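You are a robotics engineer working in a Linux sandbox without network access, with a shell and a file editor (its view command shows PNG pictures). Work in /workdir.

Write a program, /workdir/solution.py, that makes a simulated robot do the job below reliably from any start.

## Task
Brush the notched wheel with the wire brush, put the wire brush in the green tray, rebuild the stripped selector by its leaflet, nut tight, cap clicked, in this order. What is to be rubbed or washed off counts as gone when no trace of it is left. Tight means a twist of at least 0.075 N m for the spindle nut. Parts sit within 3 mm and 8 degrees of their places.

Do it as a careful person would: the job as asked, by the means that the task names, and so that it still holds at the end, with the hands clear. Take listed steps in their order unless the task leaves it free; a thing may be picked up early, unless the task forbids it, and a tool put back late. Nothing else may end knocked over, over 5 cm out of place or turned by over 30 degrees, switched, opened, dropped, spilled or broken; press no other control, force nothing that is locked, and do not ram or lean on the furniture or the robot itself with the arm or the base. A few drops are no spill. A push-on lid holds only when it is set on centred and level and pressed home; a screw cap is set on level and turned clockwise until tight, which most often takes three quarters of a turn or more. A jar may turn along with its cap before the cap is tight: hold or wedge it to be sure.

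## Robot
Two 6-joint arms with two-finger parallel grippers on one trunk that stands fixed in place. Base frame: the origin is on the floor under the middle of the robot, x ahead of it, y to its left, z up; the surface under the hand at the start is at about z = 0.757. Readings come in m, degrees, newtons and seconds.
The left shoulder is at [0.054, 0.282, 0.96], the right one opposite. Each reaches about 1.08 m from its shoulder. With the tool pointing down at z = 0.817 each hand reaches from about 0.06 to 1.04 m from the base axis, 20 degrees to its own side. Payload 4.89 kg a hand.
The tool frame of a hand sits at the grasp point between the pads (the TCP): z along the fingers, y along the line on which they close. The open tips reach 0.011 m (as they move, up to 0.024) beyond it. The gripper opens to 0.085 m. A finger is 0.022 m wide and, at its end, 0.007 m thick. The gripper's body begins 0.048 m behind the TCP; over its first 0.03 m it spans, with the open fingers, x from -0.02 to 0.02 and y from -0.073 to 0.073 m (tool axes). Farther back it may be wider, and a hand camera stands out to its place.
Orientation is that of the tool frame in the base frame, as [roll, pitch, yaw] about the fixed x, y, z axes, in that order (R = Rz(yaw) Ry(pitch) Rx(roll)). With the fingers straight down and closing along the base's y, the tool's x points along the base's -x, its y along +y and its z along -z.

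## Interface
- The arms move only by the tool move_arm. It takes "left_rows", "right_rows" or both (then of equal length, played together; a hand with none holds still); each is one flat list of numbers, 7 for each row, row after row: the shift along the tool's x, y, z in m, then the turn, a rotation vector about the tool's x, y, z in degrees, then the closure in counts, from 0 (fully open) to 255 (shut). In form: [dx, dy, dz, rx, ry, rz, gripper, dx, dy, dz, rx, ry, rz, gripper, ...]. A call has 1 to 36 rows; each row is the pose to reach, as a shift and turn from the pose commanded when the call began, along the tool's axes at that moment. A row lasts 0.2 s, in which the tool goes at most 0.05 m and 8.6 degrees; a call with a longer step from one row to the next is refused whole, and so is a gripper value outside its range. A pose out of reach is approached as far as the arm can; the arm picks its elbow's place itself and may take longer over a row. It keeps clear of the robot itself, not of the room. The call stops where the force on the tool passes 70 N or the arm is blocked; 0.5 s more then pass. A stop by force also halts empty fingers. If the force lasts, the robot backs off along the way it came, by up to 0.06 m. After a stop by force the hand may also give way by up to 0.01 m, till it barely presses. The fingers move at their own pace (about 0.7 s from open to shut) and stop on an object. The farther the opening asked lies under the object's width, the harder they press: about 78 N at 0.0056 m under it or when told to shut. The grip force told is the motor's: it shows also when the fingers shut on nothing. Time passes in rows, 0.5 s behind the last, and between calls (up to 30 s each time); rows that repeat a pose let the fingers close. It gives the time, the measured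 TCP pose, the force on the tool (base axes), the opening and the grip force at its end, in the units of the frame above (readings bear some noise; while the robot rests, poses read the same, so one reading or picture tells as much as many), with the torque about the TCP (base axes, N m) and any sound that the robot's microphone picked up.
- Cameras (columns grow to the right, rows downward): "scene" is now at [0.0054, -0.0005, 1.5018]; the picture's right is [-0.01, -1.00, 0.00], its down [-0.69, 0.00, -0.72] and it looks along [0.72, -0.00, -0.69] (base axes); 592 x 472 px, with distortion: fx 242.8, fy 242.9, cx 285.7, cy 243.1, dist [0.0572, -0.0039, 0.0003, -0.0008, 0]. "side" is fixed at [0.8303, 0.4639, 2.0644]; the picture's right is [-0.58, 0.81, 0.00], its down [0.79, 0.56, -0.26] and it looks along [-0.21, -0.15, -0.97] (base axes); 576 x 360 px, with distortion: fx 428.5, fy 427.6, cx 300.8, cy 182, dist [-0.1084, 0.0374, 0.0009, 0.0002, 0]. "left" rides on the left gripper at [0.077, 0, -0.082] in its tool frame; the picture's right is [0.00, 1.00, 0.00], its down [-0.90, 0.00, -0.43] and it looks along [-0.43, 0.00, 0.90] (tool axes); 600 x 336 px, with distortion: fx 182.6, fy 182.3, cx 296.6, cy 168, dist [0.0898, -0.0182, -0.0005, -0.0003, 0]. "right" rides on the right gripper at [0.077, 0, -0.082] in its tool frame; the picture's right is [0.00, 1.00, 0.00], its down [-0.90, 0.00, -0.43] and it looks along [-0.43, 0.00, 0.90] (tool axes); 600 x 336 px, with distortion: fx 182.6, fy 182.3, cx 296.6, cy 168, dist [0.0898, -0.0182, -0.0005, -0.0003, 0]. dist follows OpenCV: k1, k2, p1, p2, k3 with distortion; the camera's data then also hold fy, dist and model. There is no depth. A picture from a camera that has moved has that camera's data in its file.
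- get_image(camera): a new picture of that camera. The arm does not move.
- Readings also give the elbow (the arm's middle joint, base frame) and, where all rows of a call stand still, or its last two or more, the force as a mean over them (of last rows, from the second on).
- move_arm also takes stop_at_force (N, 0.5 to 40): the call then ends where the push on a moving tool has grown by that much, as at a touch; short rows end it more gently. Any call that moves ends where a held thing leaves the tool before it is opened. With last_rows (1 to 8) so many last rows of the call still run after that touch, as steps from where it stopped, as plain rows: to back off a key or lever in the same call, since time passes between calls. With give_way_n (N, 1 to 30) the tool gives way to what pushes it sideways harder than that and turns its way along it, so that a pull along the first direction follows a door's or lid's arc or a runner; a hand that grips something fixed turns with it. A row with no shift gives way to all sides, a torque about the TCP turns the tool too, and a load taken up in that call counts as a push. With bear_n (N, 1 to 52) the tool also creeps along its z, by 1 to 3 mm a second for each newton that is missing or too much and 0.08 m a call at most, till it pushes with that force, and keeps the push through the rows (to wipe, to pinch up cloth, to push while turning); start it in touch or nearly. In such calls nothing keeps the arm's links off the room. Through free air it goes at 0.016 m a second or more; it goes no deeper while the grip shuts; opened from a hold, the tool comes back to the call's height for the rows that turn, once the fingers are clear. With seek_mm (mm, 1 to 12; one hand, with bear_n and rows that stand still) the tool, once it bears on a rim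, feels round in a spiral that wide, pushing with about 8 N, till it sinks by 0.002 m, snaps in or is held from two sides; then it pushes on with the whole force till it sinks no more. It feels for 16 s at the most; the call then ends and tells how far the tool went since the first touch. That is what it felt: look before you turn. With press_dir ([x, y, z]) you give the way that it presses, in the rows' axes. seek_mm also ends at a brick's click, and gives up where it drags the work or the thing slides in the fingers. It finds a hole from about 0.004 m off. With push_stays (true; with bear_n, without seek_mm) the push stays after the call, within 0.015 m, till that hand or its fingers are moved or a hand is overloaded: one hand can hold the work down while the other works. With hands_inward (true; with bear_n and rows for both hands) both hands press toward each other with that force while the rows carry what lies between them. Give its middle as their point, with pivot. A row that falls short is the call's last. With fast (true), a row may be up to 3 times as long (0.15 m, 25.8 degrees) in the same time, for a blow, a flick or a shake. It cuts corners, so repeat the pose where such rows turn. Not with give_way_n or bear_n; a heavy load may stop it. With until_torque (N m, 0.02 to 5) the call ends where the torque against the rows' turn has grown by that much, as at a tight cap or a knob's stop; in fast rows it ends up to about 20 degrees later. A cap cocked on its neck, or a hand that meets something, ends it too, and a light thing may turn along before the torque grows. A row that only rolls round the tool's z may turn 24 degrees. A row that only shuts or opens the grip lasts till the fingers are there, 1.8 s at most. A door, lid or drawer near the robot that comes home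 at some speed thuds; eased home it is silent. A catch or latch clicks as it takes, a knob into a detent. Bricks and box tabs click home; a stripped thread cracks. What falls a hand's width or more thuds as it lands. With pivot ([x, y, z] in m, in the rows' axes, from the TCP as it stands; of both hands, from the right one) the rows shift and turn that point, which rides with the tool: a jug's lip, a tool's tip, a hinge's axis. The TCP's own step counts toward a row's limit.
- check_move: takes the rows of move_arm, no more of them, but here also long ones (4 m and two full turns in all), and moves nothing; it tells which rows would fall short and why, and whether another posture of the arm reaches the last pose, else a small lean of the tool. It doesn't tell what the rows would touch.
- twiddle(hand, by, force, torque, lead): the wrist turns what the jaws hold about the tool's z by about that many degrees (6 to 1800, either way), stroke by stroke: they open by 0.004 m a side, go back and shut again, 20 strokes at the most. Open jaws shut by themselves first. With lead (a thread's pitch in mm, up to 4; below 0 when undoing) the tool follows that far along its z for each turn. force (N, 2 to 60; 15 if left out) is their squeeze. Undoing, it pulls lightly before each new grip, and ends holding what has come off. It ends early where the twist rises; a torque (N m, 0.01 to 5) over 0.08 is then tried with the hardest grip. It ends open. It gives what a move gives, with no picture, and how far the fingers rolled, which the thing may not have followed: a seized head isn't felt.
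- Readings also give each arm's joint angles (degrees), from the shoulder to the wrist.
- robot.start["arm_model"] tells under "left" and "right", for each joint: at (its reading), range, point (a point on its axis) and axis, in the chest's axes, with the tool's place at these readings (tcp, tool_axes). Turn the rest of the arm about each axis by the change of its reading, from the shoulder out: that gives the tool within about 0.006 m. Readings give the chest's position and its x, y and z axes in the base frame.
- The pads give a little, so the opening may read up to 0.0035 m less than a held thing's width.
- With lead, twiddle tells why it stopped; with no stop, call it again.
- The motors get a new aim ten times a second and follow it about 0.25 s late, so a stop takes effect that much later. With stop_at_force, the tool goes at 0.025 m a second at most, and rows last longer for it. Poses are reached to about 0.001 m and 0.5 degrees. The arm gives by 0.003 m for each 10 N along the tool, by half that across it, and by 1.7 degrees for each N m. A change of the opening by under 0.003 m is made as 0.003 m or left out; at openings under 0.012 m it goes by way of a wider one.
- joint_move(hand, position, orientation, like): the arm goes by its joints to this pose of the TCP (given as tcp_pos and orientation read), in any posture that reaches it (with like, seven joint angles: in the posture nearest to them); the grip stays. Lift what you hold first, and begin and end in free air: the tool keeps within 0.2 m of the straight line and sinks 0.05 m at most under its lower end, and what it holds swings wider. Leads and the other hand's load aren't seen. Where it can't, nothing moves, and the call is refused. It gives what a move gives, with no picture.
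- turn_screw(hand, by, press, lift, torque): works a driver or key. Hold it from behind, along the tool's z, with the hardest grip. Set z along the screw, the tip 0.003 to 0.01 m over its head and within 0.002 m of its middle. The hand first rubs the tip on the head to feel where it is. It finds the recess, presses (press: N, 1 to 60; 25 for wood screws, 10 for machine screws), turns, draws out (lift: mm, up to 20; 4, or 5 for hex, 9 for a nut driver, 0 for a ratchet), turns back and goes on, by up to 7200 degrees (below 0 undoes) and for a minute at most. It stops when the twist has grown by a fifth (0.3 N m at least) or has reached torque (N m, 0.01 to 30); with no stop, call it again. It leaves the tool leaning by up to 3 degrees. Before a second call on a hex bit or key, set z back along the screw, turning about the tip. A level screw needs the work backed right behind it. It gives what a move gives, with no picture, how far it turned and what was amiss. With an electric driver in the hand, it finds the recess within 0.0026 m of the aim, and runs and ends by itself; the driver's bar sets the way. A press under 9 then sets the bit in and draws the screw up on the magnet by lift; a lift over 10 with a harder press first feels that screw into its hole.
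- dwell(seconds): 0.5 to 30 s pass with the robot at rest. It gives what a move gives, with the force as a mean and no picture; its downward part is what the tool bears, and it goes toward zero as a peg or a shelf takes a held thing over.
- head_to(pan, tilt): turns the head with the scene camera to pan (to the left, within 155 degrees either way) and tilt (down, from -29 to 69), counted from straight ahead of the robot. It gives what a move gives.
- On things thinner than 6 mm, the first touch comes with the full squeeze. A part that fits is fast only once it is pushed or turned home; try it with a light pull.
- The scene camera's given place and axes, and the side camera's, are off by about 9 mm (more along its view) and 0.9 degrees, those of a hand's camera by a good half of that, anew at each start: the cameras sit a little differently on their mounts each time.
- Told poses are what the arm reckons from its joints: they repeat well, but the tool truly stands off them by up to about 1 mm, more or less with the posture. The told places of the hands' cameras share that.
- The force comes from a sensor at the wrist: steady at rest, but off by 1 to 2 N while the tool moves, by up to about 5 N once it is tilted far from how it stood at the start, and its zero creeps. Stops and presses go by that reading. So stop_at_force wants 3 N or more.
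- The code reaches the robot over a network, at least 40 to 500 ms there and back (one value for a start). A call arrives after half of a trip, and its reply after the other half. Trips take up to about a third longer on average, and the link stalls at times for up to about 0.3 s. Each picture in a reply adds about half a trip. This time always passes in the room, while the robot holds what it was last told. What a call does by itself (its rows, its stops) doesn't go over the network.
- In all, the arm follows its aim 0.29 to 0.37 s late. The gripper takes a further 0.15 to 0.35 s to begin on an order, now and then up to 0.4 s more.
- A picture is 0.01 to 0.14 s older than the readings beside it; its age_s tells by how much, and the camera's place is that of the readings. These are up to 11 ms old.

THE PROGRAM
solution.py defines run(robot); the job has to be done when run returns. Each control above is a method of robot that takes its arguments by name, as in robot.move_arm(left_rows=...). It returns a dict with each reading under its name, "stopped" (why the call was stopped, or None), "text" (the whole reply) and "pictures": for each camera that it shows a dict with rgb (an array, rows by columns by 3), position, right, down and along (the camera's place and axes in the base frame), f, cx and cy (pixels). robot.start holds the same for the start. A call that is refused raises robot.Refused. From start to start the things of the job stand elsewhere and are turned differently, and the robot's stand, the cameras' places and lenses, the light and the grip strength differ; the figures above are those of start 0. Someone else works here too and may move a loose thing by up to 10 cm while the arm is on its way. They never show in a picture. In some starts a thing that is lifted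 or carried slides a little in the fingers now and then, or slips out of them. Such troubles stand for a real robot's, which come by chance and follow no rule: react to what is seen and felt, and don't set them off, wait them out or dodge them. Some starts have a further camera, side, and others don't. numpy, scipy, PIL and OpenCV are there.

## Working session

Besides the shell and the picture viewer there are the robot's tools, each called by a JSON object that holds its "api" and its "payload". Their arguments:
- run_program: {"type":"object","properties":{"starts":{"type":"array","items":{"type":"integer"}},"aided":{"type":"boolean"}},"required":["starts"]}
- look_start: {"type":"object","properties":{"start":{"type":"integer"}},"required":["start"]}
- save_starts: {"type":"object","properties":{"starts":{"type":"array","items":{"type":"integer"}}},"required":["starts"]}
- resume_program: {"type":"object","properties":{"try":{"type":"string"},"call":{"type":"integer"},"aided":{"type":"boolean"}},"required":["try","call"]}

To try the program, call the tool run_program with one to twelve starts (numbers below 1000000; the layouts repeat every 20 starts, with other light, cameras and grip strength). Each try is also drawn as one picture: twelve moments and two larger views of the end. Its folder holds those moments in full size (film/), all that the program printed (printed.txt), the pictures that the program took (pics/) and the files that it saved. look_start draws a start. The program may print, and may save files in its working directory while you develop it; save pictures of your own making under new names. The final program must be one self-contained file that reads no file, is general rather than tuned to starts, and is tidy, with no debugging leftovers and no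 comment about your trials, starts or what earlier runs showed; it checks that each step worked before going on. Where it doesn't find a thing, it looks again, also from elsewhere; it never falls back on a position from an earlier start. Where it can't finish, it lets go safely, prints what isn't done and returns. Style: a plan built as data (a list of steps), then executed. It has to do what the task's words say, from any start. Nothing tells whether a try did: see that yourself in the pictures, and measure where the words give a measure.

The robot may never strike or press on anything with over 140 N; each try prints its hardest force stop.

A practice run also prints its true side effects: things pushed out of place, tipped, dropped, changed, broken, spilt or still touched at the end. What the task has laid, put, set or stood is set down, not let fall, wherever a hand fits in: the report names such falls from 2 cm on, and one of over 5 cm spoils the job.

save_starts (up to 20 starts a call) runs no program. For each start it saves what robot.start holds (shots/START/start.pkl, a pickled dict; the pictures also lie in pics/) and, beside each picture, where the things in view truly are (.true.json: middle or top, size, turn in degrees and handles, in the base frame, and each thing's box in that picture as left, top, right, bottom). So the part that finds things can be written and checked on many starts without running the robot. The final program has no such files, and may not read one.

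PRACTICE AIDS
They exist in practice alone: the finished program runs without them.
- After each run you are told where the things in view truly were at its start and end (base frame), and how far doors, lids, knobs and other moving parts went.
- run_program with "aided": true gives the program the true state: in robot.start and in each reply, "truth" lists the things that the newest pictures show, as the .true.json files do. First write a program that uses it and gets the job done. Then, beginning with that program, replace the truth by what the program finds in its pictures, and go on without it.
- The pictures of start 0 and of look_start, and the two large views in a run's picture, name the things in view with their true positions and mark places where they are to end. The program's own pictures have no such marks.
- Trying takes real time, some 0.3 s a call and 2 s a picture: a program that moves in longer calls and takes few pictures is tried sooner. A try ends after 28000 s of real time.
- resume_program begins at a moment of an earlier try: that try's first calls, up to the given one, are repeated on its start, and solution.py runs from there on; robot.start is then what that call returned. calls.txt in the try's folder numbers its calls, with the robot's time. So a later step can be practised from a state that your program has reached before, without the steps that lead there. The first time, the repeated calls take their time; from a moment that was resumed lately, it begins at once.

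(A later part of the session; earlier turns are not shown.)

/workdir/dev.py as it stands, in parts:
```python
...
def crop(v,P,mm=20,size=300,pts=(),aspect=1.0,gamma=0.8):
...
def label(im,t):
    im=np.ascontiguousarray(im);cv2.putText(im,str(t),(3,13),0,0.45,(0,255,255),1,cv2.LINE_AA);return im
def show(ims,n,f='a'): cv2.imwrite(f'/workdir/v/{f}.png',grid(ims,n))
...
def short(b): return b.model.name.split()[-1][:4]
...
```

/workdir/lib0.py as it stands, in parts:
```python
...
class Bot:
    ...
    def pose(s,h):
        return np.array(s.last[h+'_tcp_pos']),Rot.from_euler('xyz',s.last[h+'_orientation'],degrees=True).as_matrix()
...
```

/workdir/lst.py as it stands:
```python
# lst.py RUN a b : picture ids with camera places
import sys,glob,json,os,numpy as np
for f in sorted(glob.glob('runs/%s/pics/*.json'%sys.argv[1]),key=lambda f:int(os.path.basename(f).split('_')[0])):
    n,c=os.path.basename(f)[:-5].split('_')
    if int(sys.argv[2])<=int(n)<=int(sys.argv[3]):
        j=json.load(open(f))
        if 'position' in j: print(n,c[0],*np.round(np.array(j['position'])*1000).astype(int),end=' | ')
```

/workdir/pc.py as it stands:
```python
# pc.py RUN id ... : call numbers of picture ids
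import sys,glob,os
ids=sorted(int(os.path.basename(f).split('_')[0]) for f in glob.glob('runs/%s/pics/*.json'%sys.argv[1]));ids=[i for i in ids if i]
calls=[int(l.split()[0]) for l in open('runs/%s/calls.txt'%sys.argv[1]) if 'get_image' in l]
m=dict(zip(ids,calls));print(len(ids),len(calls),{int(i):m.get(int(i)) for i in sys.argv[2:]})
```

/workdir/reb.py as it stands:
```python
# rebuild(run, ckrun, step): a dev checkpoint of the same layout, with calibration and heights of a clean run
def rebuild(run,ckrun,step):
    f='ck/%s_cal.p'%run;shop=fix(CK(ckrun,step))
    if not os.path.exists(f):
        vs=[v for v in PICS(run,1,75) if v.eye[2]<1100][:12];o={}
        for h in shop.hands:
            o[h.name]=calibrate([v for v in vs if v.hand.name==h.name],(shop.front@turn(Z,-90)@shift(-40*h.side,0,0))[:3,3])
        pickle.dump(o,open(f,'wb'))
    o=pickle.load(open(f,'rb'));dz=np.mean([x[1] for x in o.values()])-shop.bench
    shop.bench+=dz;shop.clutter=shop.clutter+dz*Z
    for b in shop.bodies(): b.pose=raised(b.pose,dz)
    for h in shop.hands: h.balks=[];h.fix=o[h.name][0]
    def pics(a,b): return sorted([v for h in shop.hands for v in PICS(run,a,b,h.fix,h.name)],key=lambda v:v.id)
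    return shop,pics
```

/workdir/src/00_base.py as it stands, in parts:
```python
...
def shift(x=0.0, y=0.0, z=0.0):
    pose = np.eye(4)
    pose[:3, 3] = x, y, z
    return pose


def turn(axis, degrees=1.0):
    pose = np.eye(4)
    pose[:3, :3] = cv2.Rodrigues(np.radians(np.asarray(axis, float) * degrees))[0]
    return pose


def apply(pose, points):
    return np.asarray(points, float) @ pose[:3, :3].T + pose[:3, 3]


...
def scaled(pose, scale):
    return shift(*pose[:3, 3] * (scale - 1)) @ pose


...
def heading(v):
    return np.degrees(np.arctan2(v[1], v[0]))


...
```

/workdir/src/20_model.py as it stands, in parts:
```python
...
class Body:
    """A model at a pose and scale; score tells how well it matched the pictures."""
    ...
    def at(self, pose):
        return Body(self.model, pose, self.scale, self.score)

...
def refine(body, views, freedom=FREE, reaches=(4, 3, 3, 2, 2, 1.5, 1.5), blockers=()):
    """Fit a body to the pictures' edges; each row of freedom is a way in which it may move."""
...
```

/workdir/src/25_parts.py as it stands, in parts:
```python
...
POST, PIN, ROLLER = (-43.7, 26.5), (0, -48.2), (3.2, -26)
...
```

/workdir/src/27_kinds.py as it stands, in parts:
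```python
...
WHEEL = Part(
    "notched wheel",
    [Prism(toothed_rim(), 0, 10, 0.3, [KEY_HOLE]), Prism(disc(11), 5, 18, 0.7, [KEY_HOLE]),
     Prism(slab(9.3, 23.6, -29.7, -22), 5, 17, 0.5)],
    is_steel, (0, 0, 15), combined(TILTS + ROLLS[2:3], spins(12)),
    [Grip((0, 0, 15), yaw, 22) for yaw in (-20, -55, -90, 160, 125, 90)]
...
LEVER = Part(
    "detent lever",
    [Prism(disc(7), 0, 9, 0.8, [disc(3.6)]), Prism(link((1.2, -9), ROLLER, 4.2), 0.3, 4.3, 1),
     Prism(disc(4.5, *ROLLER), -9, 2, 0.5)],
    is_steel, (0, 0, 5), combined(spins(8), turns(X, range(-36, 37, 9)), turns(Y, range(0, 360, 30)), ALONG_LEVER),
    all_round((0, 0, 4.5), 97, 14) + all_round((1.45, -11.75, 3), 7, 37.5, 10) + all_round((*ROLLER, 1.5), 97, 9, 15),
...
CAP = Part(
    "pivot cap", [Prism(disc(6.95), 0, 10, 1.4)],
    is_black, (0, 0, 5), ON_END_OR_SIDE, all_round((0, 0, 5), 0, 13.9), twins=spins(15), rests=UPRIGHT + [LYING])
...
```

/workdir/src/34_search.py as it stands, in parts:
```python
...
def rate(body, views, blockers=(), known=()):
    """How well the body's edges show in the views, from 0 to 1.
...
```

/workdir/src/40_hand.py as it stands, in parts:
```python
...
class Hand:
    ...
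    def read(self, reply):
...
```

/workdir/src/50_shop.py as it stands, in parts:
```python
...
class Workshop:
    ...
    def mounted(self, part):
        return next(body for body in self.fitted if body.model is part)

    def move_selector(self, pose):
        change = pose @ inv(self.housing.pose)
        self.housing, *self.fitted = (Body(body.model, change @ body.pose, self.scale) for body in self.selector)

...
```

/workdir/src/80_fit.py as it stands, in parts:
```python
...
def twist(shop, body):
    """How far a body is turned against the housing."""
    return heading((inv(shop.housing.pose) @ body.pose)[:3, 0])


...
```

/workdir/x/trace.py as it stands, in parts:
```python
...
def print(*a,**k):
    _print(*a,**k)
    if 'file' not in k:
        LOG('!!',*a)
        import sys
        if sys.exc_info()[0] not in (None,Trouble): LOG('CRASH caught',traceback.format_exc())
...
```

```bash
cd /workdir && cat src/50_shop.py; cat src/25_parts.py; sed -n 1,60p src/27_kinds.py
```

```text
# ---------------------------------------------------------------- moving about the bench

BENCH_GUESS = 757.0
# Heights over the bench that are kept free, for things that may have come to lie or stand there unnoticed.
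OVER_LYING, OVER_STANDING, OVER_SELECTOR = 30.0, 75.0, 100.0
PARTS_AREA = (-390, 400), (-250, 130)
NEAR_AREA = (-170, 170), (-170, 170)
WIDE_AREA = (-400, 600), (-300, 320)
BRUSH_DEPTH = 410
LEAFLET_WIDTH, LEAFLET_HEIGHT, LEAFLET_MARGIN = 480, 295, 25
# Camera places (in the frame of the board), with the tool's yaw and lean.
HIGH_VIEWS = ([((-250, y, 440), 0, 0) for y in (-230, -140, -50, 40)]
              + [((x, y, 430), 0, 0) for x, y in zip(range(-140, 600, 100), itertools.cycle((-60, -190)))])
LOW_VIEWS = ([((x, -195, 175), 0, 0) for x in range(-275, 400, 110)]
             + [((x, y, 260), 0, 0) for x, y in ((520, -150), (480, 0))]
             + [((x, 110, 260), 0, 20) for x in range(420, -301, -90)]
             + [((x, -40, 215), 0, 0) for x in range(-270, 331, 120)])
NEAR_VIEWS = [((x, y, 200), 0, 0) for x, y in ((-100, -140), (0, -140), (100, -140), (100, 0), (0, 0), (-100, 0))]
GRAIN_VIEWS = [((0, 0, 150), 0, -22), ((0, -90, 160), 0, 35), ((-60, 0, 145), -85, 15), ((0, -20, 250), 0, 0),
               ((60, 0, 145), 85, 15), ((0, 20, 150), 60, -22)]
# Camera offsets from a thing, as shares of the camera's height over it, with the tool's lean.
CLOSE_VIEWS = [((-0.45, 0.75), 20), ((-1.0, 0), 25), ((-0.45, -0.75), 20), ((-0.1, 0), 0)]


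class Workshop:
    """The two hands and what is known of the bench.

    loose: the bodies that lie about; fitted: those on the housing.
    """

    def __init__(self, robot):
        self.robot = robot
        self.left, self.right = self.hands = Hand(robot, "left"), Hand(robot, "right")
        self.bench, self.scale = BENCH_GUESS, 0.96
        self.board = self.housing = self.tray = None
        self.clutter = np.zeros((0, 3))
        self.loose, self.fitted = [], []

    @property
    def selector(self):
        return [self.housing, *self.fitted]

    def mounted(self, part):
        return next(body for body in self.fitted if body.model is part)

    def move_selector(self, pose):
        change = pose @ inv(self.housing.pose)
        self.housing, *self.fitted = (Body(body.model, change @ body.pose, self.scale) for body in self.selector)

    @property
    def spindle_in_stand(self):
        return Body(SPINDLE, self.board.frame(*SPINDLE_STAND), self.scale)

    def move_board(self, board):
        """Note the board's new place; the spindle goes with it while it is in its stand."""
        standing = [body for body in self.loose if length(body.middle - self.spindle_in_stand.middle) < 5]
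        self.board = board
        for body in standing:
            body.pose = shift(*self.spindle_in_stand.middle - body.middle) @ body.pose

    @property
    def front(self):
        """A frame on the bench in front of the board, midway between the arms, with x to the back."""
        line = self.board.world([(x, -235, 0) for x in range(-300, 301, 10)])
        x, y, _ = line[np.abs(line[:, 1]).argmin()]
        return shift(x, y, self.bench) @ turn(Z, heading(self.board.pose[:3, 1]))

    def bodies(self, without=None):
        fixed = [self.board, *self.selector] if self.housing else []
        return [body for body in (*fixed, self.tray, *self.loose) if body is not None and body is not without]

    def relief(self, without=None, floor=0.0):
        return Relief(self.bench + floor, self.bodies(without), self.clutter)

    def ground(self):
        return Relief(self.bench, [body for body in (self.board, *self.selector, self.tray) if body])

    def overlaps(self, body, without=None):
        """Whether a body takes up the room of one that is known to lie there."""
        points = body.world(0.8 * body.model.feelers + 0.2 * body.model.mass_centre)
        return any(length(body.middle - other.middle) < 6 or other.model.contains(other.local(points)).mean() > 0.2
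                   for other in self.loose if other is not without)

    def nearer_hand(self, point):
        """The hand to look at this point with: an empty one, and the nearer of two."""
        return min(self.hands, key=lambda hand: (bool(hand.load), length(hand.base - point)))

    def other(self, hand):
        return self.right if hand is self.left else self.left

    def park(self, hand):
        rest = pointing((470, 520 * hand.side, self.bench + 390))
        if length((hand.aim - rest)[:3, 3]) > 20 and not hand.load:
            self.travel(hand, rest, alone=False)

    def travel(self, hand, goal, opening=None, floor=OVER_LYING, alone=True):
        """Bring a hand to a pose in free air, over whatever is in the way; the other hand makes room."""
        if alone:
            self.park(self.other(hand))
        relief = self.relief(floor=floor if length((goal - hand.aim)[:2, 3]) < 160 else max(floor, OVER_STANDING))
        things, gaps = self.relief(), {hand.gap, hand.gap if opening is None else opening}

        def is_clear(pose):
            pose = hand.within_reach(pose)
            if hand.load and things.lift(apply(pose, hand.load_room), 25) > 0:
                return False
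            return all(hand.is_clear(pose, relief, gap) for gap in gaps)

        start, end = hand.aim, goal
        level = min(start[2, 3], end[2, 3])
        while level < self.bench + 420 and not all(map(is_clear, [start] + hand.path(start, end, 20, 7))):
            level += 25
            start, end = (hand.within_reach(raised(pose, max(0, level - pose[2, 3]))) for pose in (hand.aim, goal))
        if start[2, 3] > hand.aim[2, 3]:
            hand.go(start)
        hand.go(end, goal, opening=opening)

    def look_from(self, hand, pose, floor):
        self.travel(hand, pose, None if hand.load else FULL_GAP, floor)
        view = hand.look()
        if hand.load:
            view.free = uncovered(view, hand.held.hulls)
        return view

    def viewpoint(self, hand, place, yaw, lean, relief):
        """The tool pose with the camera as near to this place as reach and room allow."""
        for rise in range(0, 300, 10):
            pose = hand.within_reach(camera_at(place + rise * Z, yaw, lean))
            if hand.is_clear(raised(pose, -1), relief, hand.gap if hand.load else FULL_GAP):
                break
        return pose

    def sweep(self, frame, stations, hand=None, floor=OVER_STANDING):
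        """Pictures from stations in a frame whose y points to the back, each by the nearer hand."""
        relief = self.relief(floor=floor + 2)
        stations = [(apply(frame, place), yaw + heading(frame[:3, 1]), lean) for place, yaw, lean in stations]
        return [self.look_from(h, self.viewpoint(h, *station, relief), floor)
                for h in sorted(self.hands, key=lambda h: abs(h.aim[1, 3]))
                for station in stations if h is (hand or self.nearer_hand(station[0]))]

    def inspect(self, points, hand=None, floor=OVER_LYING, facing=None):
        """Close pictures of these points from several sides."""
        middle = points.mean(0)
        hand = hand or self.nearer_hand(middle)
        relief, ground = self.relief(floor=floor + 2), self.relief()
        height = 75 + min(length(points - middle).max(), 120)
        facing = hand.bearing(middle) if facing is None else facing

        def station(yaw, offset, lean):
            place = apply(shift(*middle) @ turn(Z, yaw), np.r_[offset, 1] * height)
            pose = self.viewpoint(hand, place, yaw, lean, relief)
            if share_in_sight(pose, points) == 1:
                return pose
            leaning = self.viewpoint(hand, place, yaw, lean + 20, relief)
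            return max(pose, leaning, key=lambda pose: share_in_sight(pose, points))

        def cost(yaw, poses):
            eyes = [apply(pose, MOUNT[:3, 3]) for pose in poses]
            hidden = sum(ground.lift(np.linspace(eye, middle, 60)[:45]) > 0 for eye in eyes)
            missed = sum(1 - share_in_sight(pose, points) for pose in poses)
            spread = sum(angle(a - middle, b - middle) for a, b in itertools.combinations(eyes, 2))
            return length(eyes - middle).sum() + 150 * hidden + 500 * missed - spread + 0.4 * abs(yaw - facing)

        yaws = hand.bearing(middle) + np.arange(-135, 136, 45)
        rounds = [(yaw, [station(yaw, *view) for view in CLOSE_VIEWS]) for yaw in yaws]
        return [self.look_from(hand, pose, floor) for pose in min(rounds, key=lambda entry: cost(*entry))[1]]

# ---------------------------------------------------------------- the parts, at their nominal size
# Each is drawn as it sits in the selector: x to the right, y to the back, z up.

FRONT, SIDE, LYING = turn(X, 90), turn(Z, 90) @ turn(X, 90), turn(Y, 90)
POST, PIN, ROLLER = (-43.7, 26.5), (0, -48.2), (3.2, -26)
SOCKETS = (62, 31.3, 70.5), (62, 9.4, 70.5)
BOARD_SPAN = (-300, 320), (-144.5, 55.5)
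SPINDLE_STAND = (210, 10)
NOTCHES = (-35.6, -17.8, 0, 17.8, 35.6)


def toothed_rim():
    teeth = [(180 + 8.9 * k, 38.5 if k % 2 else 35.5) for k in range(-5, 6)]
    round_part = [(a, 38.5) for a in np.linspace(-135.5, 135.5, 46)[1:-1]]
    return np.array([turn(Z, a)[:2, 0] * radius for a, radius in teeth + round_part])


BOARD = Model([
    Prism(slab(*BOARD_SPAN[0], *BOARD_SPAN[1]), -9, 0, 0.5),
    Prism(slab(196, 224, -4, 24), 0, 18.4, bores=[disc(9.5, *SPINDLE_STAND)], edges=False),
    Prism(slab(103, 110, -34, 38), 0, 8, edges=False), Prism(slab(150.5, 157.5, -34, 38), 0, 8, edges=False),
    Prism(disc(6.5, -240, 11), 0, 9.5, edges=False), Prism(disc(3, -240, 11), 0, 18, edges=False),
    Prism(disc(4.3, -110, -100), 0, 8, edges=False)], 6.0, 1.0)
TRAY = Model([Prism(slab(-150, 150, -40, 40, 6), 0, 14, 0.5, [slab(-146, 146, -36, 36, 3)]),
              Prism(slab(-148, 148, -38, 38), 0, 4, edges=False)], 5.0, 1.0)


def turns(axis, degrees):
    return [turn(axis, d) for d in degrees]


def combined(*choices):
    return [np.linalg.multi_dot([np.eye(4), *poses]) for poses in itertools.product(*choices)]


def is_brass(tint):
    return tint[..., 1] > 0.55


def is_steel(tint):
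    return tint[..., 1] < 0.22


def is_black(tint):
    return (tint[..., 1] < 0.15) & (tint[..., 0] < 0.1)


def is_dark(tint):
    return (tint[..., 1] < 0.22) & (tint[..., 0] < -0.15)


def is_wood(tint):
    return (tint[..., 0] > 0.05) & (tint[..., 1] > 0.17) & (np.abs(tint[..., 2]) < 0.12)


def is_blue(tint):
    return tint[..., 1] < -0.3


def is_green(tint):
    return tint[..., 2] > 0.22


UPRIGHT = [np.eye(4)]
TILTS = UPRIGHT + [turn(turn(Z, a)[:3, 0], tilt) for tilt in (8, 16, 24) for a in range(0, 360, 30 if tilt > 8 else 60)]
ROLLS = turns(Y, (0, 90, 180, 270))
SHUFFLES = [shift(x, y) for x, y in disc(2, sides=4)]
ALONG_LEVER = [turn(Z, -7)]


def spins(step, span=360):
    return turns(Z, range(0, span, step))


def upside_down(height):
    return shift(0, 0, height) @ turn(X, 180)


def either_way_up(height):
    return [np.eye(4), upside_down(height)]


class Grip:
    """A way to hold a part: the fingers close over width on a point, with their tips depth beyond it.

    yaw and roll turn the line on which they close, and lean swings the tool about that line;
    ahead shifts the pads toward the hand's camera. A rough grip may be eased to keep off the ground.
```

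```bash
cd /workdir && cat lay.py | head -20; ls -d runs/*_start{3,43,63,83}; ls runs/038_start83/c_*; python3 lst.py 057_start603 690 1060
```

```text
LAY={0:'037_start60',1:'035_start41',2:'037_start62',3:'038_start83',4:'030_start4',5:'037_start65',6:'037_start66',7:'037_start67',8:'035_start48',9:'038_start69',10:'038_start70',11:'038_start71',12:'038_start72',13:'038_start73',14:'035_start54',15:'032_start35',16:'035_start56',17:'032_start37',18:'032_start38',19:'032_start39'}
runs/005_start3
runs/025_start3
runs/026_start3
runs/027_start3
runs/028_start3
runs/029_start3
runs/035_start43
runs/037_start63
runs/038_start83
runs/038_start83/c_10_793_1721.3.p
runs/038_start83/c_11_836_1786.2.p
runs/038_start83/c_12_927_1980.9.p
runs/038_start83/c_13_970_2039.8.p
runs/038_start83/c_14_989_2065.6.p
runs/038_start83/c_15_1102_2235.0.p
runs/038_start83/c_16_1211_2411.6.p
runs/038_start83/c_17_1258_2487.9.p
runs/038_start83/c_18_1259_2489.2.p
runs/038_start83/c_19_1268_2502.2.p
runs/038_start83/c_1_55_102.4.p
runs/038_start83/c_2_279_541.4.p
runs/038_start83/c_3_537_1151.7.p
runs/038_start83/c_4_544_1169.4.p
runs/038_start83/c_5_569_1212.0.p
runs/038_start83/c_6_637_1321.8.p
runs/038_start83/c_7_680_1387.1.p
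runs/038_start83/c_8_724_1464.6.p
runs/038_start83/c_9_775_1694.8.p
692 l 719 357 915 | 694 l 673 295 916 | 696 l 720 232 915 | 698 l 749 295 915 | 701 l 540 314 870 | 703 l 480 248 859 | 705 l 527 170 869 | 707 l 567 240 899 | 712 l 531 228 909 | 725 r 435 37 869 | 727 r 427 -52 860 | 729 r 508 -88 869 | 731 r 501 -8 900 | 734 r 546 -53 902 | 747 r 435 38 863 | 749 r 426 -51 864 | 751 r 508 -87 863 | 753 r 500 -7 893 | 757 l 681 348 948 | 759 l 610 261 947 | 761 l 673 165 947 | 763 l 719 256 968 | 766 l 470 51 891 | 772 l 652 281 960 | 776 l 650 298 935 | 787 l 703 365 936 | 789 l 650 293 937 | 791 l 704 221 936 | 793 l 737 295 935 | 796 l 618 422 874 | 798 l 647 350 863 | 800 l 724 355 875 | 802 l 687 414 894 | 805 l 682 348 948 | 807 l 610 260 947 | 809 l 673 165 948 | 811 l 720 255 967 | 814 l 616 408 901 | 820 l 680 293 990 | 823 l 680 294 964 | 829 l 719 357 935 | 831 l 674 294 935 | 833 l 721 232 935 | 835 l 749 294 934 | 838 l 682 348 947 | 841 l 610 260 947 | 843 l 673 166 948 | 845 l 721 254 968 | 856 l 608 187 867 | 858 l 687 196 866 | 861 l 704 274 886 | 863 l 635 253 897 | 866 l 491 360 966 | 868 l 490 259 966 | 870 l 490 159 967 | 872 l 630 159 966 | 874 l 631 259 966 | 876 l 631 359 966 | 879 l 724 186 877 | 882 l 671 244 876 | 884 l 600 211 866 | 886 l 655 169 896 | 888 l 719 193 876 | 891 l 666 252 876 | 893 l 592 218 867 | 895 l 651 175 896 | 898 l 681 348 948 | 900 l 610 259 946 | 903 l 672 166 948 | 905 l 720 254 967 | 908 l 568 155 900 | 914 l 605 252 990 | 917 l 605 254 920 | 925 l 708 325 919 | 928 l 629 317 920 | 931 l 612 239 908 | 934 l 681 260 950 | 937 l 682 122 871 | 939 l 600 140 861 | 941 l 560 68 871 | 943 l 635 67 900 | 946 l 637 203 948 | 948 l 726 131 946 | 950 l 821 194 946 | 952 l 732 242 968 | 955 l 638 -30 899 | 961 l 710 105 972 |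 964 l 710 88 922 | 970 l 710 88 923 | 979 l 730 266 923 | 981 l 673 205 922 | 983 l 713 133 922 | 985 l 751 194 923 | 989 r 572 42 869 | 991 r 557 -40 860 | 993 r 629 -81 869 | 995 r 628 -6 899 | 998 r 625 262 946 | 1000 r 634 179 946 | 1002 r 738 135 946 | 1004 r 700 186 946 | 1006 r 640 -92 898 | 1012 r 690 106 971 | 1015 r 691 88 922 | 1023 r 666 213 922 | 1025 r 665 145 921 | 1027 r 744 117 921 | 1030 r 722 163 922 | 1042 r 592 -99 958 | 1044 r 496 -254 957 | 1046 r 614 -391 957 | 1048 r 671 -240 958 | 1050 r 596 -103 968 | 1052 r 499 -257 968 | 1054 r 617 -396 969 | 1056 r 674 -244 969 | 
```

```bash
cd /workdir && cat > t8.py <<'EOF'
exec(open('dev.py').read());exec(open('reb.py').read())
shop,pics=rebuild('057_start603','038_start83',14)
print([short(b) for b in shop.fitted],shop.scale)
ims=[]
full=list(shop.fitted)
for a,b in ((787,793),(805,811),(829,835),(838,845),(898,905),(946,952),(998,1004)):
    g=pics(a,b)
    if a<820: shop.fitted=[x for x in shop.fitted if x.model is not CAP]
    elif not any(x.model is CAP for x in shop.fitted): shop.fitted.append(Body(CAP,shop.housing.pose@scaled(shift(*POST,85),shop.scale),shop.scale))
    shop.move_selector(refine(shop.housing,g,np.diag([5,5,0,0,0,3,0]),(6,4,3,2,2,1.5),shop.fitted).pose)
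    out=[]
    for body in shop.fitted:
        if body.model in (WHEEL,LEVER):
            others=[o for o in shop.selector if o is not body]
            piv=np.r_[np.radians(np.cross(Z,body.middle-body.pose[:3,3])),Z,0][None]*5
            gs=[body.at(body.pose@turn(Z,x-twist(shop,body))) for x in (-12,-6,0,6,12)]
            gs=[refine(x,g,piv,(3,2,1.5),others) for x in gs]
            out.append((short(body),[(round(twist(shop,x),1),round(float(rate(x,g,others)),2)) for x in gs]))
            body.pose=max(gs,key=lambda x:rate(x,g,others)).pose
    print(a,'housing %.1f'%heading(shop.housing.pose[:3,0]),*[f'\n    {o}'.replace('np.float64','') for o in out])
    L=shop.mounted(LEVER)
    ims+=[label(crop(g[0],L.middle,35,260),a)]
    ims+=[crop(g[3],L.middle,35,260)]
show(ims[::2]+ims[1::2],7)
EOF
python3 t8.py; python3 pc.py 057_start603 776 787 823 829 845 856; sed -n '/^7[2-9][0-9] /p' runs/057_start603/calls.txt | tr '\n' '|' | head -c 2500
```

```text
['arm', 'spin', 'whee', 'nut', 'spri', 'leve', 'cap'] 0.94610010038865
787 housing -90.2 
    ('whee', [((-12.3), 0.3), ((-5.1), 0.31), ((0.2), 0.31), ((5.2), 0.31), ((12.9), 0.29)]) 
    ('leve', [((-8.7), 0.24), ((-7.7), 0.27), ((-2.1), 0.19), ((4.9), 0.17), ((11.9), 0.17)])
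805 housing -90.2 
    ('whee', [((-13.4), 0.3), ((-4.5), 0.3), ((0.8), 0.34), ((4.6), 0.3), ((12.1), 0.28)]) 
    ('leve', [((-8.9), 0.27), ((-7.9), 0.27), ((-4.2), 0.24), ((6.5), 0.2), ((12.4), 0.21)])
829 housing -90.2 
    ('whee', [((-12.4), 0.22), ((-5.6), 0.22), ((1.8), 0.23), ((5.2), 0.22), ((12.5), 0.22)]) 
    ('leve', [((-9.1), 0.22), ((-7.0), 0.3), ((-1.7), 0.21), ((5.8), 0.16), ((11.5), 0.15)])
838 housing -90.3 
    ('whee', [((-14.0), 0.31), ((-4.1), 0.31), ((0.6), 0.35), ((4.4), 0.31), ((12.5), 0.29)]) 
    ('leve', [((-9.0), 0.26), ((-8.5), 0.26), ((-3.9), 0.19), ((5.4), 0.14), ((11.9), 0.16)])
898 housing -90.3 
    ('whee', [((-13.2), 0.28), ((-4.5), 0.29), ((0.9), 0.31), ((4.7), 0.28), ((12.5), 0.27)]) 
    ('leve', [((-8.4), 0.27), ((-7.1), 0.27), ((-3.9), 0.25), ((5.4), 0.17), ((12.6), 0.18)])
946 housing -90.4 
    ('whee', [((-12.6), 0.23), ((-3.7), 0.25), ((0.7), 0.28), ((2.8), 0.26), ((11.2), 0.23)]) 
    ('leve', [((-8.2), 0.27), ((-8.0), 0.28), ((-3.7), 0.28), ((1.5), 0.23), ((14.1), 0.19)])
998 housing -90.1 
    ('whee', [((-13.4), 0.22), ((-4.7), 0.23), ((0.7), 0.25), ((3.7), 0.24), ((12.5), 0.22)]) 
    ('leve', [((-8.1), 0.26), ((-7.0), 0.28), ((-3.8), 0.27), ((1.7), 0.25), ((12.8), 0.2)])
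332 332 {776: 719, 787: 729, 823: 765, 829: 771, 845: 786, 856: 797}
720 1525.2 s move_arm|721 1530.4 s move_arm|722 1531.4 s move_arm|723 1533.2 s move_arm|724 1537.0 s move_arm|725 1538.5 s move_arm|726 1539.9 s move_arm|727 1541.7 s move_arm|728 1544.2 s move_arm|729 1544.4 s get_image|730 1546.2 s move_arm|731 1546.4 s get_image|732 1548.2 s move_arm|733 1548.4 s get_image|734 1550.2 s move_arm|735 1550.4 s get_image|736 1552.8 s move_arm|737 1555.8 s move_arm|738 1556.0 s get_image|739 1557.7 s move_arm|740 1557.9 s get_image|741 1559.5 s move_arm|742 1559.7 s get_image|743 1561.5 s move_arm|744 1561.7 s get_image|745 1563.9 s move_arm|746 1566.9 s move_arm|747 1567.1 s get_image|748 1568.9 s move_arm|749 1569.1 s get_image|750 1571.1 s move_arm|751 1571.3 s get_image|752 1573.1 s move_arm|753 1573.3 s get_image|754 1575.4 s move_arm|755 1577.6 s move_arm|756 1577.8 s get_image|757 1580.1 s move_arm|758 1581.7 s move_arm|759 1583.8 s move_arm|760 1584.9 s move_arm|761 1586.9 s move_arm|762 1587.1 s get_image|763 1588.5 s move_arm|764 1589.6 s move_arm|765 1589.8 s get_image|766 1590.9 s move_arm|767 1594.3 s move_arm|768 1595.7 s move_arm|769 1597.5 s move_arm|770 1600.0 s move_arm|771 1600.2 s get_image|772 1601.8 s move_arm|773 1602.0 s get_image|774 1603.7 s move_arm|775 1603.8 s get_image|776 1605.6 s move_arm|777 1605.8 s get_image|778 1608.2 s move_arm|779 1609.9 s move_arm|780 1610.1 s get_image|781 1611.9 s move_arm|782 1612.1 s get_image|783 1614.9 s move_arm|784 1615.0 s get_image|785 1617.8 s move_arm|786 1618.0 s get_image|787 1621.8 s move_arm|788 1623.3 s move_arm|789 1626.3 s move_arm|790 1627.4 s move_arm|791 1628.4 s move_arm|792 1629.4 s move_arm|793 1630.4 s move_arm|794 1631.7 s move_arm|795 1633.5 s move_arm|796 1639.1 s move_arm|797 1639.3 s get_image|798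 1640.9 s move_arm|799 1641.1 s get_image|
```

View /workdir/v/a.png

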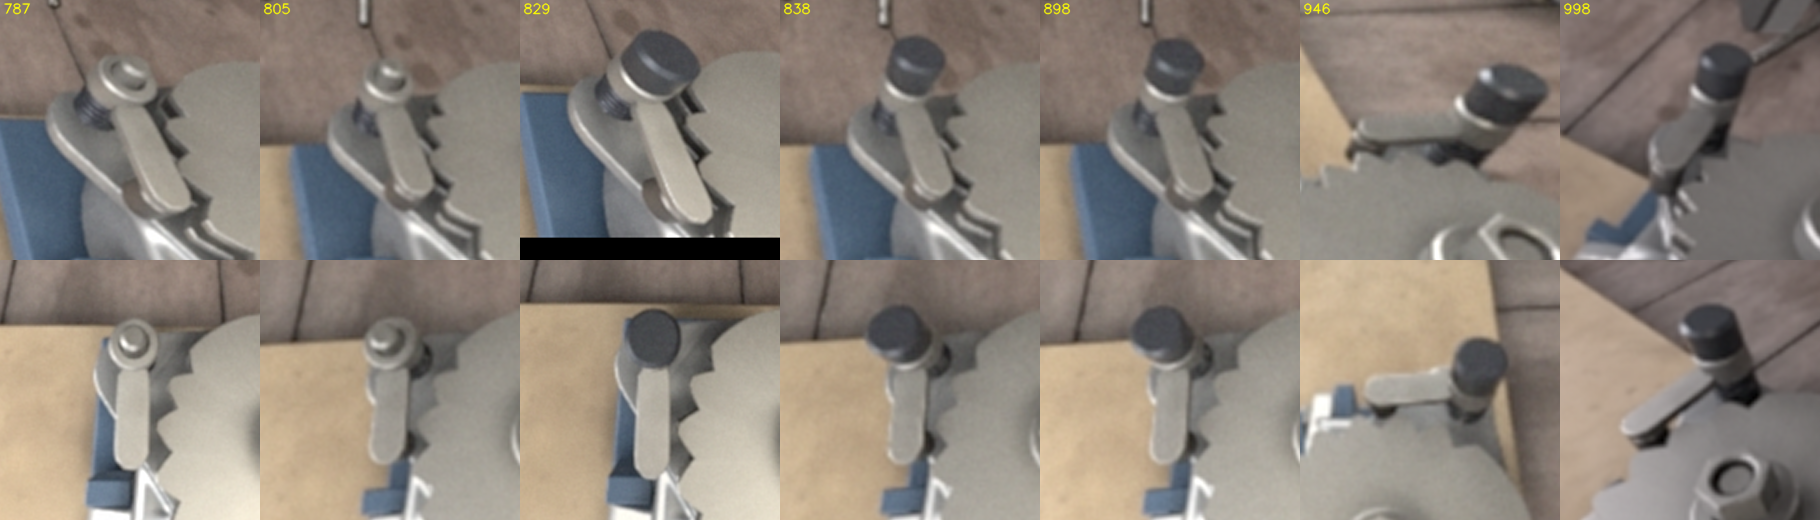

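```bash
cd /workdir && cat > t9.py <<'EOF'
exec(open('dev.py').read());exec(open('reb.py').read())
shop,pics=rebuild('057_start603','038_start83',14)
ims=[]
for i in (747,753,766):
    v=pics(i,i)[0];ims.append(label(crop(v,[490,-18,shop.bench+5],40,400),i))
for i in (772,776):
    v=pics(i,i)[0];ims.append(label(crop(v,apply(v.hand.pose,(0,0,15)),40,400),i))
show(ims,5)
EOF
python3 t9.py
python3 - <<'EOF'
import re,glob
# lever turn against the shift arm / wheel at the end of all clean runs
for f in sorted(glob.glob('/workdir/runs/05[3-7]*/'))[:1]:
    import os;print(os.listdir(f))
EOF
grep -h "until_torque': 0.06\|until_torque=0.06\|0.06" runs/03[5-8]*/log.txt | grep -i torque | cut -c1-260 | head -30
```

```text
['film', 'calls.txt', 'solution.py', 'printed.txt', 'pics', 'film.png']
```

View /workdir/v/a.png

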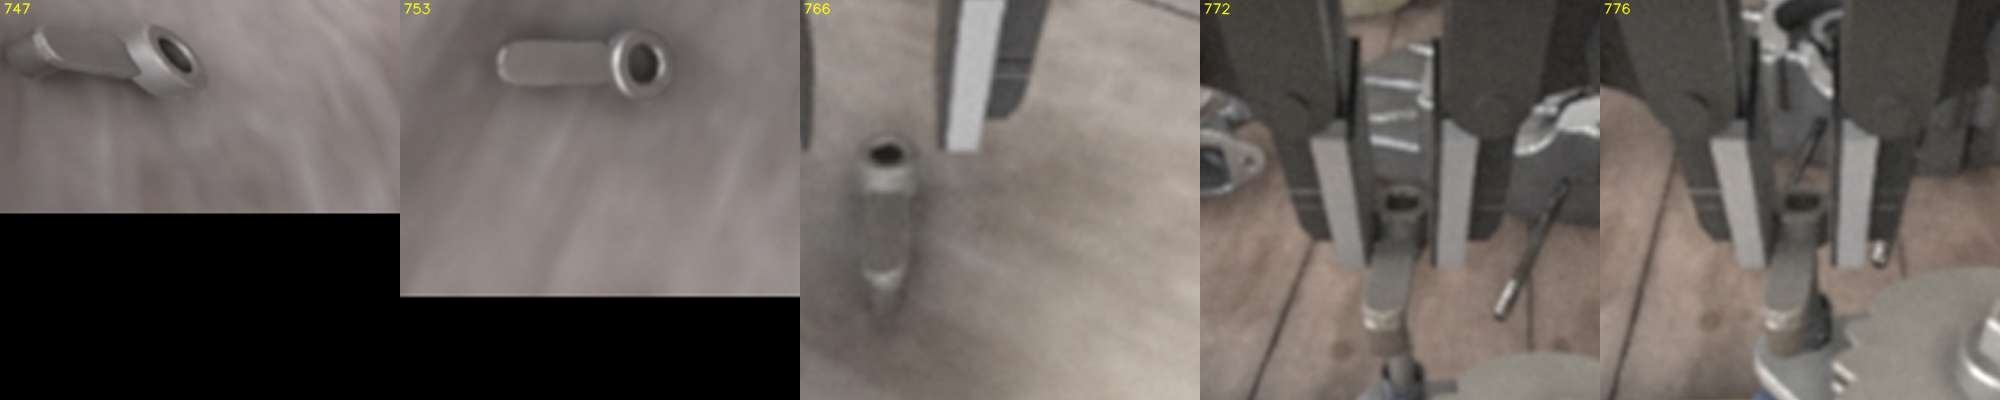

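```bash
cd /workdir; cat x/trace.py | head -70; grep -n "step 11\|detent" runs/038_start83/log.txt | head; sed -n '/^#9[01][0-9]/p' runs/038_start83/log.txt | cut -c1-220
```

```text
import json,glob
def _wrap(name,after):
    f=globals()[name]
    def g(*a,**k):
        r=f(*a,**k)
        try: after(r,*a,**k)
        except Exception: LOG('logfail',name,traceback.format_exc()[-300:])
        return r
    globals()[name]=g
def HF(p): return inv(DBG['shop'].housing.pose)@p
def D(b):
    if b is None: return 'None'
    p=HF(b.pose); return '%s L%.2f %s y%.0f t%.0f'%(b.model.name.split()[-1],b.likeness,apply(inv(DBG['shop'].housing.pose),b.middle).round(1),heading(p[:3,0]),angle(p[:3,2],Z))
def firsts(r):
    o={}
    for b in r: o.setdefault((b.model,round(angle(b.pose[:3,2],Z)/90)),b)
    return ' | '.join([D(r[0])]+['%s %.2f t%d'%(b.model.name.split()[-1],b.likeness,k[1]*90) for k,b in list(o.items())[1:3]]) if r else 'none'
_wrap('search',lambda r,*a:LOG(' search',firsts(r)))
_wrap('search_along',lambda r,*a:LOG(' along',D(r)))
_wrap('confirm',lambda r,shop,b:LOG(' confirm',D(r),'was',D(b)))
_wrap('plan_move',lambda r,*a:r and LOG(' plan_move to',D(r[0].body.at(r[1])),'tool tilt %.0f'%angle(r[0].tool_at(r[1])[:3,2],-Z)))
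_wrap('pass_over',lambda r,*a:LOG(' passed to',r.name,r.gap,r.force))
_pick=pick
def pick(shop,body,hold):
    g=hold.grip;LOG(' pick',hold.hand.name,'w',g.width,'ah',g.ahead,'open %.0f cost %.0f tilt %.0f'%(hold.opening,hold.cost,angle(hold.tool[:3,2],-Z)))
    DBG['rate']=1
    try: _pick(shop,body,hold)
    finally: DBG['rate']=0
    LOG('  gap %.1f of %.1f'%(hold.hand.gap,g.width*body.scale))
_wrap('rate',lambda r,b,*a,**k:DBG.get('rate') and LOG('  rate %.2f'%r,apply(inv(DBG['shop'].housing.pose),b.middle).round(1)))
_ch=check_hold
def check_hold(hand,*a):
    p=hand.load.pose;r=_ch(hand,*a);LOG('  hold',(hand.load.pose-p)[:3,3],rotvec(hand.load.pose@inv(p)));DUMP('h%04d'%DBG['n'],hand.load.at(p));return r
_ss=sight_selector
def sight_selector(shop,*a,**k):
    p=shop.housing.pose;DBG['rate']=1
    try: r=_ss(shop,*a,**k)
    finally: DBG['rate']=0
    d=inv(p)@shop.housing.pose;LOG(' housing moved',d[:2,3],'%.2f'%rotvec(d)[2]);DUMP('v%04d'%DBG['n'],dict(shop=shop,views=r));return r
def _meth(n):
    f=getattr(Hand,n)
    def g(h,*a,**k):
        r=f(h,*a,**k)
        if h.load: p=HF(h.held.pose);LOG('  ',n,(p[:3,3]/h.load.scale).round(1),'y%.0f'%heading(p[:3,0]),'gap %.1f'%h.gap,'F',h.force,'Tz',h.torque[2])
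        return r
    setattr(Hand,n,g)
for _n in('touch','feel_round','twiddle'):_meth(_n)
_pl=Hand.play
def _play(h,poses,**k):
    r=_pl(h,poses,**k)
    if length(h.force)>9 or 'until_torque' in k: LOG('   force',h.force,h.torque,'z %.1f'%h.pose[2,3])
    return r
Hand.play=_play
_print=print
def print(*a,**k):
    _print(*a,**k)
    if 'file' not in k:
        LOG('!!',*a)
        import sys
        if sys.exc_info()[0] not in (None,Trouble): LOG('CRASH caught',traceback.format_exc())
def run(robot):
    cfg=json.load(open('/workdir/cfg.json'));spy=Spy(robot);first=0
    try:
        if robot.start['clock']>5:
            for f in sorted(glob.glob('/workdir/runs/%s/c*.p'%cfg.get('from','*')))[::-1]:
                if 'force' in cfg:
                    f=cfg['force'];shop=UNDUMP(f,spy);_,first,n,clock=os.path.basename(f)[:-2].split('_');first=int(first)
                    for h in shop.hands: h.read(robot.start);h.aim=h.pose;h.opening=0 if h.load else h.gap
                    break
                _,first,n,clock=os.path.basename(f)[:-2].split('_');first=int(first)
306:[836|1786|c211] STEP 11 put on the detent lever
```

```bash
cd /workdir && cat x/dbg.py; cat cfg.json; grep -n "^def refine" -A62 src/20_model.py; grep -n "^def rate" -A28 src/*.py; grep -n "^def in_plane" -A8 src/*.py;  sed -n 56,90p src/27_kinds.py
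```

```text
import pickle,time as _t,os,traceback,io,resource
np.set_printoptions(precision=2,suppress=True,linewidth=170)
cv2.setNumThreads(1)
DBG={'n':0,'clock':0,'pic':0}
def LOG(*a):
    with open('log.txt','a') as f: print('[%d|%d|c%d]'%(DBG['n'],DBG['clock'],_t.process_time()),*a,file=f)
def SAVE(name,v):
    d={k:x for k,x in v.__dict__.items() if k not in('tint','edge_field','soft_edges','free')}; d['rgb']=d['rgb'].astype(np.uint8); d['hand']=v.hand.name
    pickle.dump(d,open(name+'.pkl','wb')); return v
def TRUTH(rep): return {t['name']:t for t in rep.get('truth',[]) if 'centre' in t}
def EXTRA(rep):
    return ' | '.join(l for l in rep['text'].split('\n') if not l.startswith(('clock','left_','right_','chest','head pan','left joints','right joints')))
class Spy:
    def __init__(s,r): s.r=r; s.start=r.start; s.Refused=r.Refused
    def __getattr__(s,n):
        def f(**k):
            if DBG['n']>DBG.get('cap',1e9): raise GeneratorExit('call cap')
            DBG['n']+=1; rep=getattr(s.r,n)(**k); DBG['clock']=rep.get('clock',DBG['clock'])
            if 'truth' in rep and n=='get_image': DBG['truth']=rep['truth']
            if n!='get_image' and EXTRA(rep): LOG('   >',n,EXTRA(rep).replace('the force on the tool changed by as much as was asked','TOUCH').split('; the commanded pose')[0][:200])
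            return rep
        return f
_look=Hand.look
def _lk(self):
    v=_look(self); v.id=DBG['n']; v.truth=DBG.get('truth'); SAVE('p%04d'%v.id,v); return v
Hand.look=_lk
def DUMP(name,obj):
    names={id(v):k for k,v in globals().items() if isinstance(v,Model)}
    def enc(o):
        if isinstance(o,Model): return ('@M',names[id(o)])
        if isinstance(o,View): return ('@V',os.path.abspath(getattr(o,'file','p%04d'%o.id)),o.pose,o.hand.name)
        if isinstance(o,Spy): return None
        if isinstance(o,(Body,Hand,Workshop)): return ('@O',type(o).__name__,{k:enc(v) for k,v in o.__dict__.items() if k not in('reply','hands')})
        if isinstance(o,(list,tuple)): return [enc(x) for x in o]
        if isinstance(o,dict): return {k:enc(v) for k,v in o.items()}
        return o
    pickle.dump(enc(obj),open(name+'.p','wb'))
def UNDUMP(f,robot=None):
    vs=[]
    def dec(o):
        if isinstance(o,tuple):
            if o[0]=='@M': return globals()[o[1]]
            if o[0]=='@V':
                p=o[1] if os.path.exists(o[1]+'.pkl') else os.path.join(os.path.dirname(os.path.abspath(f)),os.path.basename(o[1]))
                v=View.__new__(View); v.__dict__.update(pickle.load(open(p+'.pkl','rb'))); v.rgb=v.rgb.astype(np.float32); v.correct(inv(v.told)@o[2]); v.file=p; vs.append(v); return v
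            x=object.__new__(globals()[o[1]]); x.__dict__.update({k:dec(v) for k,v in o[2].items()})
            if 'robot' in x.__dict__: x.robot=robot
            if o[1]=='Workshop': x.hands=x.left,x.right; DBG['shop']=x
            return x
        if isinstance(o,list): return [dec(x) for x in o]
        if isinstance(o,dict): return {k:dec(v) for k,v in o.items()}
        return o
    r=dec(pickle.load(open(f,'rb')))
    for v in vs:
        if 'shop' in DBG: v.hand=getattr(DBG['shop'],v.hand)
    return r
{"cap":450,"from":"035_start41","force":"/workdir/ck/c_6_543_1000.0.p","last":7}
266:def refine(body, views, freedom=FREE, reaches=(4, 3, 3, 2, 2, 1.5, 1.5), blockers=()):
267-    """Fit a body to the pictures' edges; each row of freedom is a way in which it may move."""
268-    for reach in reaches:
269-        rows, offsets, trust, _ = map(np.concatenate, zip(*(edge_rows(body, v, reach, blockers) for v in views)))
270-        rows = rows @ freedom.T
271-        step = np.zeros(len(freedom))
272-        for spread in (reach / 1.5, reach / 3, reach / 4):
273-            weight = trust / (1 + ((offsets - rows @ step) / spread) ** 2)
274-            step = np.linalg.solve((rows.T * weight) @ rows + 4 * np.eye(len(step)), (rows.T * weight) @ offsets)
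275-        step = step @ freedom
276-        middle = body.middle + step[:3]
277-        body = Body(body.model, turn(step[3:6]) @ body.pose, body.scale * (1 + step[6] / 100))
278-        body.pose = shift(*middle - body.middle) @ body.pose
279-    return body
280-
281-
src/34_search.py:195:def rate(body, views, blockers=(), known=()):
src/34_search.py-196-    """How well the body's edges show in the views, from 0 to 1.
src/34_search.py-197-
src/34_search.py-198-    Long straight edges count for less, and those that it shares with known bodies not at all.
src/34_search.py-199-    """
src/34_search.py-200-    total, weights = 0, 5.0
src/34_search.py-201-    for view in views:
src/34_search.py-202-        _, pixels, normals, outline, _ = body.edges(view, blockers)
src/34_search.py-203-        if len(pixels):
src/34_search.py-204-            offsets, trust = find_edges(view, pixels, normals, 1.5)
src/34_search.py-205-            field = sample(view.edge_field, pixels + normals * offsets[:, None])
src/34_search.py-206-            along = field / (np.abs(field) + 1e-12) * (normals @ [1, -1j]) ** 2
src/34_search.py-207-            rarity = ((normals @ normals.T > 0.96).mean(1) + 0.03) ** -0.6
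src/34_search.py-208-            weight = np.where(outline, 1, 0.6) * rarity / rarity.mean()
src/34_search.py-209-            for other in known:
src/34_search.py-210-                _, taken, across, _, _ = other.edges(view)
src/34_search.py-211-                apart = pixels[:, None] - taken
src/34_search.py-212-                close = (np.abs((apart * across).sum(2)) < 1.5) & (length(apart) < 6)
src/34_search.py-213-                weight[(close & (np.abs(normals @ across.T) > 0.94)).any(1)] = 0
src/34_search.py-214-            total += weight @ (trust * np.exp(-0.5 * (offsets / 0.6) ** 2) * along.real.clip(0) ** 4)
src/34_search.py-215-            weights += weight.sum()
src/34_search.py-216-    return total / weights
src/34_search.py-217-
src/34_search.py-218-
src/34_search.py-219-def settle(guess, views, relief):
src/34_search.py-220-    """The guess fitted to the views (large things stay nearly level), and scored by its edges, colour and support."""
src/34_search.py-221-    blockers = [body for body in relief.bodies
src/34_search.py-222-                if body.model.hides(body.local(guess.feelers + Z), body.local(views[0].eye)).any()]
src/34_search.py-223-    freedom = np.diag([3, 3, 0.5, 0.7, 0.7, 5, 0] if guess.model.radius > 60 else [3, 3, 1, 5, 5, 10, 0])
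src/20_model.py:260:def in_plane(frame, turning=0):
src/20_model.py-261-    """The freedom to shift along a frame's x and y, and to turn about its z."""
src/20_model.py-262-    x, y, z = frame[:3, :3].T
src/20_model.py-263-    return np.array([(*3 * x, 0, 0, 0, 0), (*3 * y, 0, 0, 0, 0), (0, 0, 0, *turning * z, 0)])
src/20_model.py-264-
src/20_model.py-265-
src/20_model.py-266-def refine(body, views, freedom=FREE, reaches=(4, 3, 3, 2, 2, 1.5, 1.5), blockers=()):
src/20_model.py-267-    """Fit a body to the pictures' edges; each row of freedom is a way in which it may move."""
src/20_model.py-268-    for reach in reaches:
class Grip:
    """A way to hold a part: the fingers close over width on a point, with their tips depth beyond it.

    yaw and roll turn the line on which they close, and lean swings the tool about that line;
    ahead shifts the pads toward the hand's camera. A rough grip may be eased to keep off the ground.
    """

    def __init__(self, point, yaw, width, lean=0.0, depth=3.5, ahead=0.0, cost=0.0, roll=0.0, rough=False):
        self.point, self.width, self.depth, self.ahead, self.cost, self.rough = point, width, depth, ahead, cost, rough
        self.attitude = turn(Z, yaw) @ turn(X, roll) @ turn(Y, -lean) @ DOWN

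    def tool(self, body):
        reach = self.depth * body.scale - tip_reach(self.width * body.scale)
        return body.frame(*self.point) @ self.attitude @ shift(self.ahead, 0, reach)

    def eased(self, body):
        """Tool poses for this grip, with their costs: as it is, shallower, and closing level."""
        tool, point = self.tool(body), body.world(self.point)
        yield self.cost, tool
        if self.rough:
            yield self.cost + 10, raised(tool, 2)
            slope = 90 - angle(tool[:3, 1], Z)
            if 2 < abs(slope) < 21:
                level = shift(*point) @ turn(unit(np.cross(Z, tool[:3, 1])), slope) @ shift(*-point) @ tool
                yield self.cost + abs(slope), level
                yield self.cost + abs(slope) + 10, raised(level, 2)


def all_round(point, yaw, width, cost=0.0):
    """The rough grips from every side that close on one point."""
    return [Grip(point, yaw + half_turn, width, lean, 3.0, ahead, cost + abs(ahead) / 2, rough=True)
            for half_turn in (0, 180) for lean in range(0, 360, 10) for ahead in (0, -7.5, 7.5)]


class Part(Model):
```

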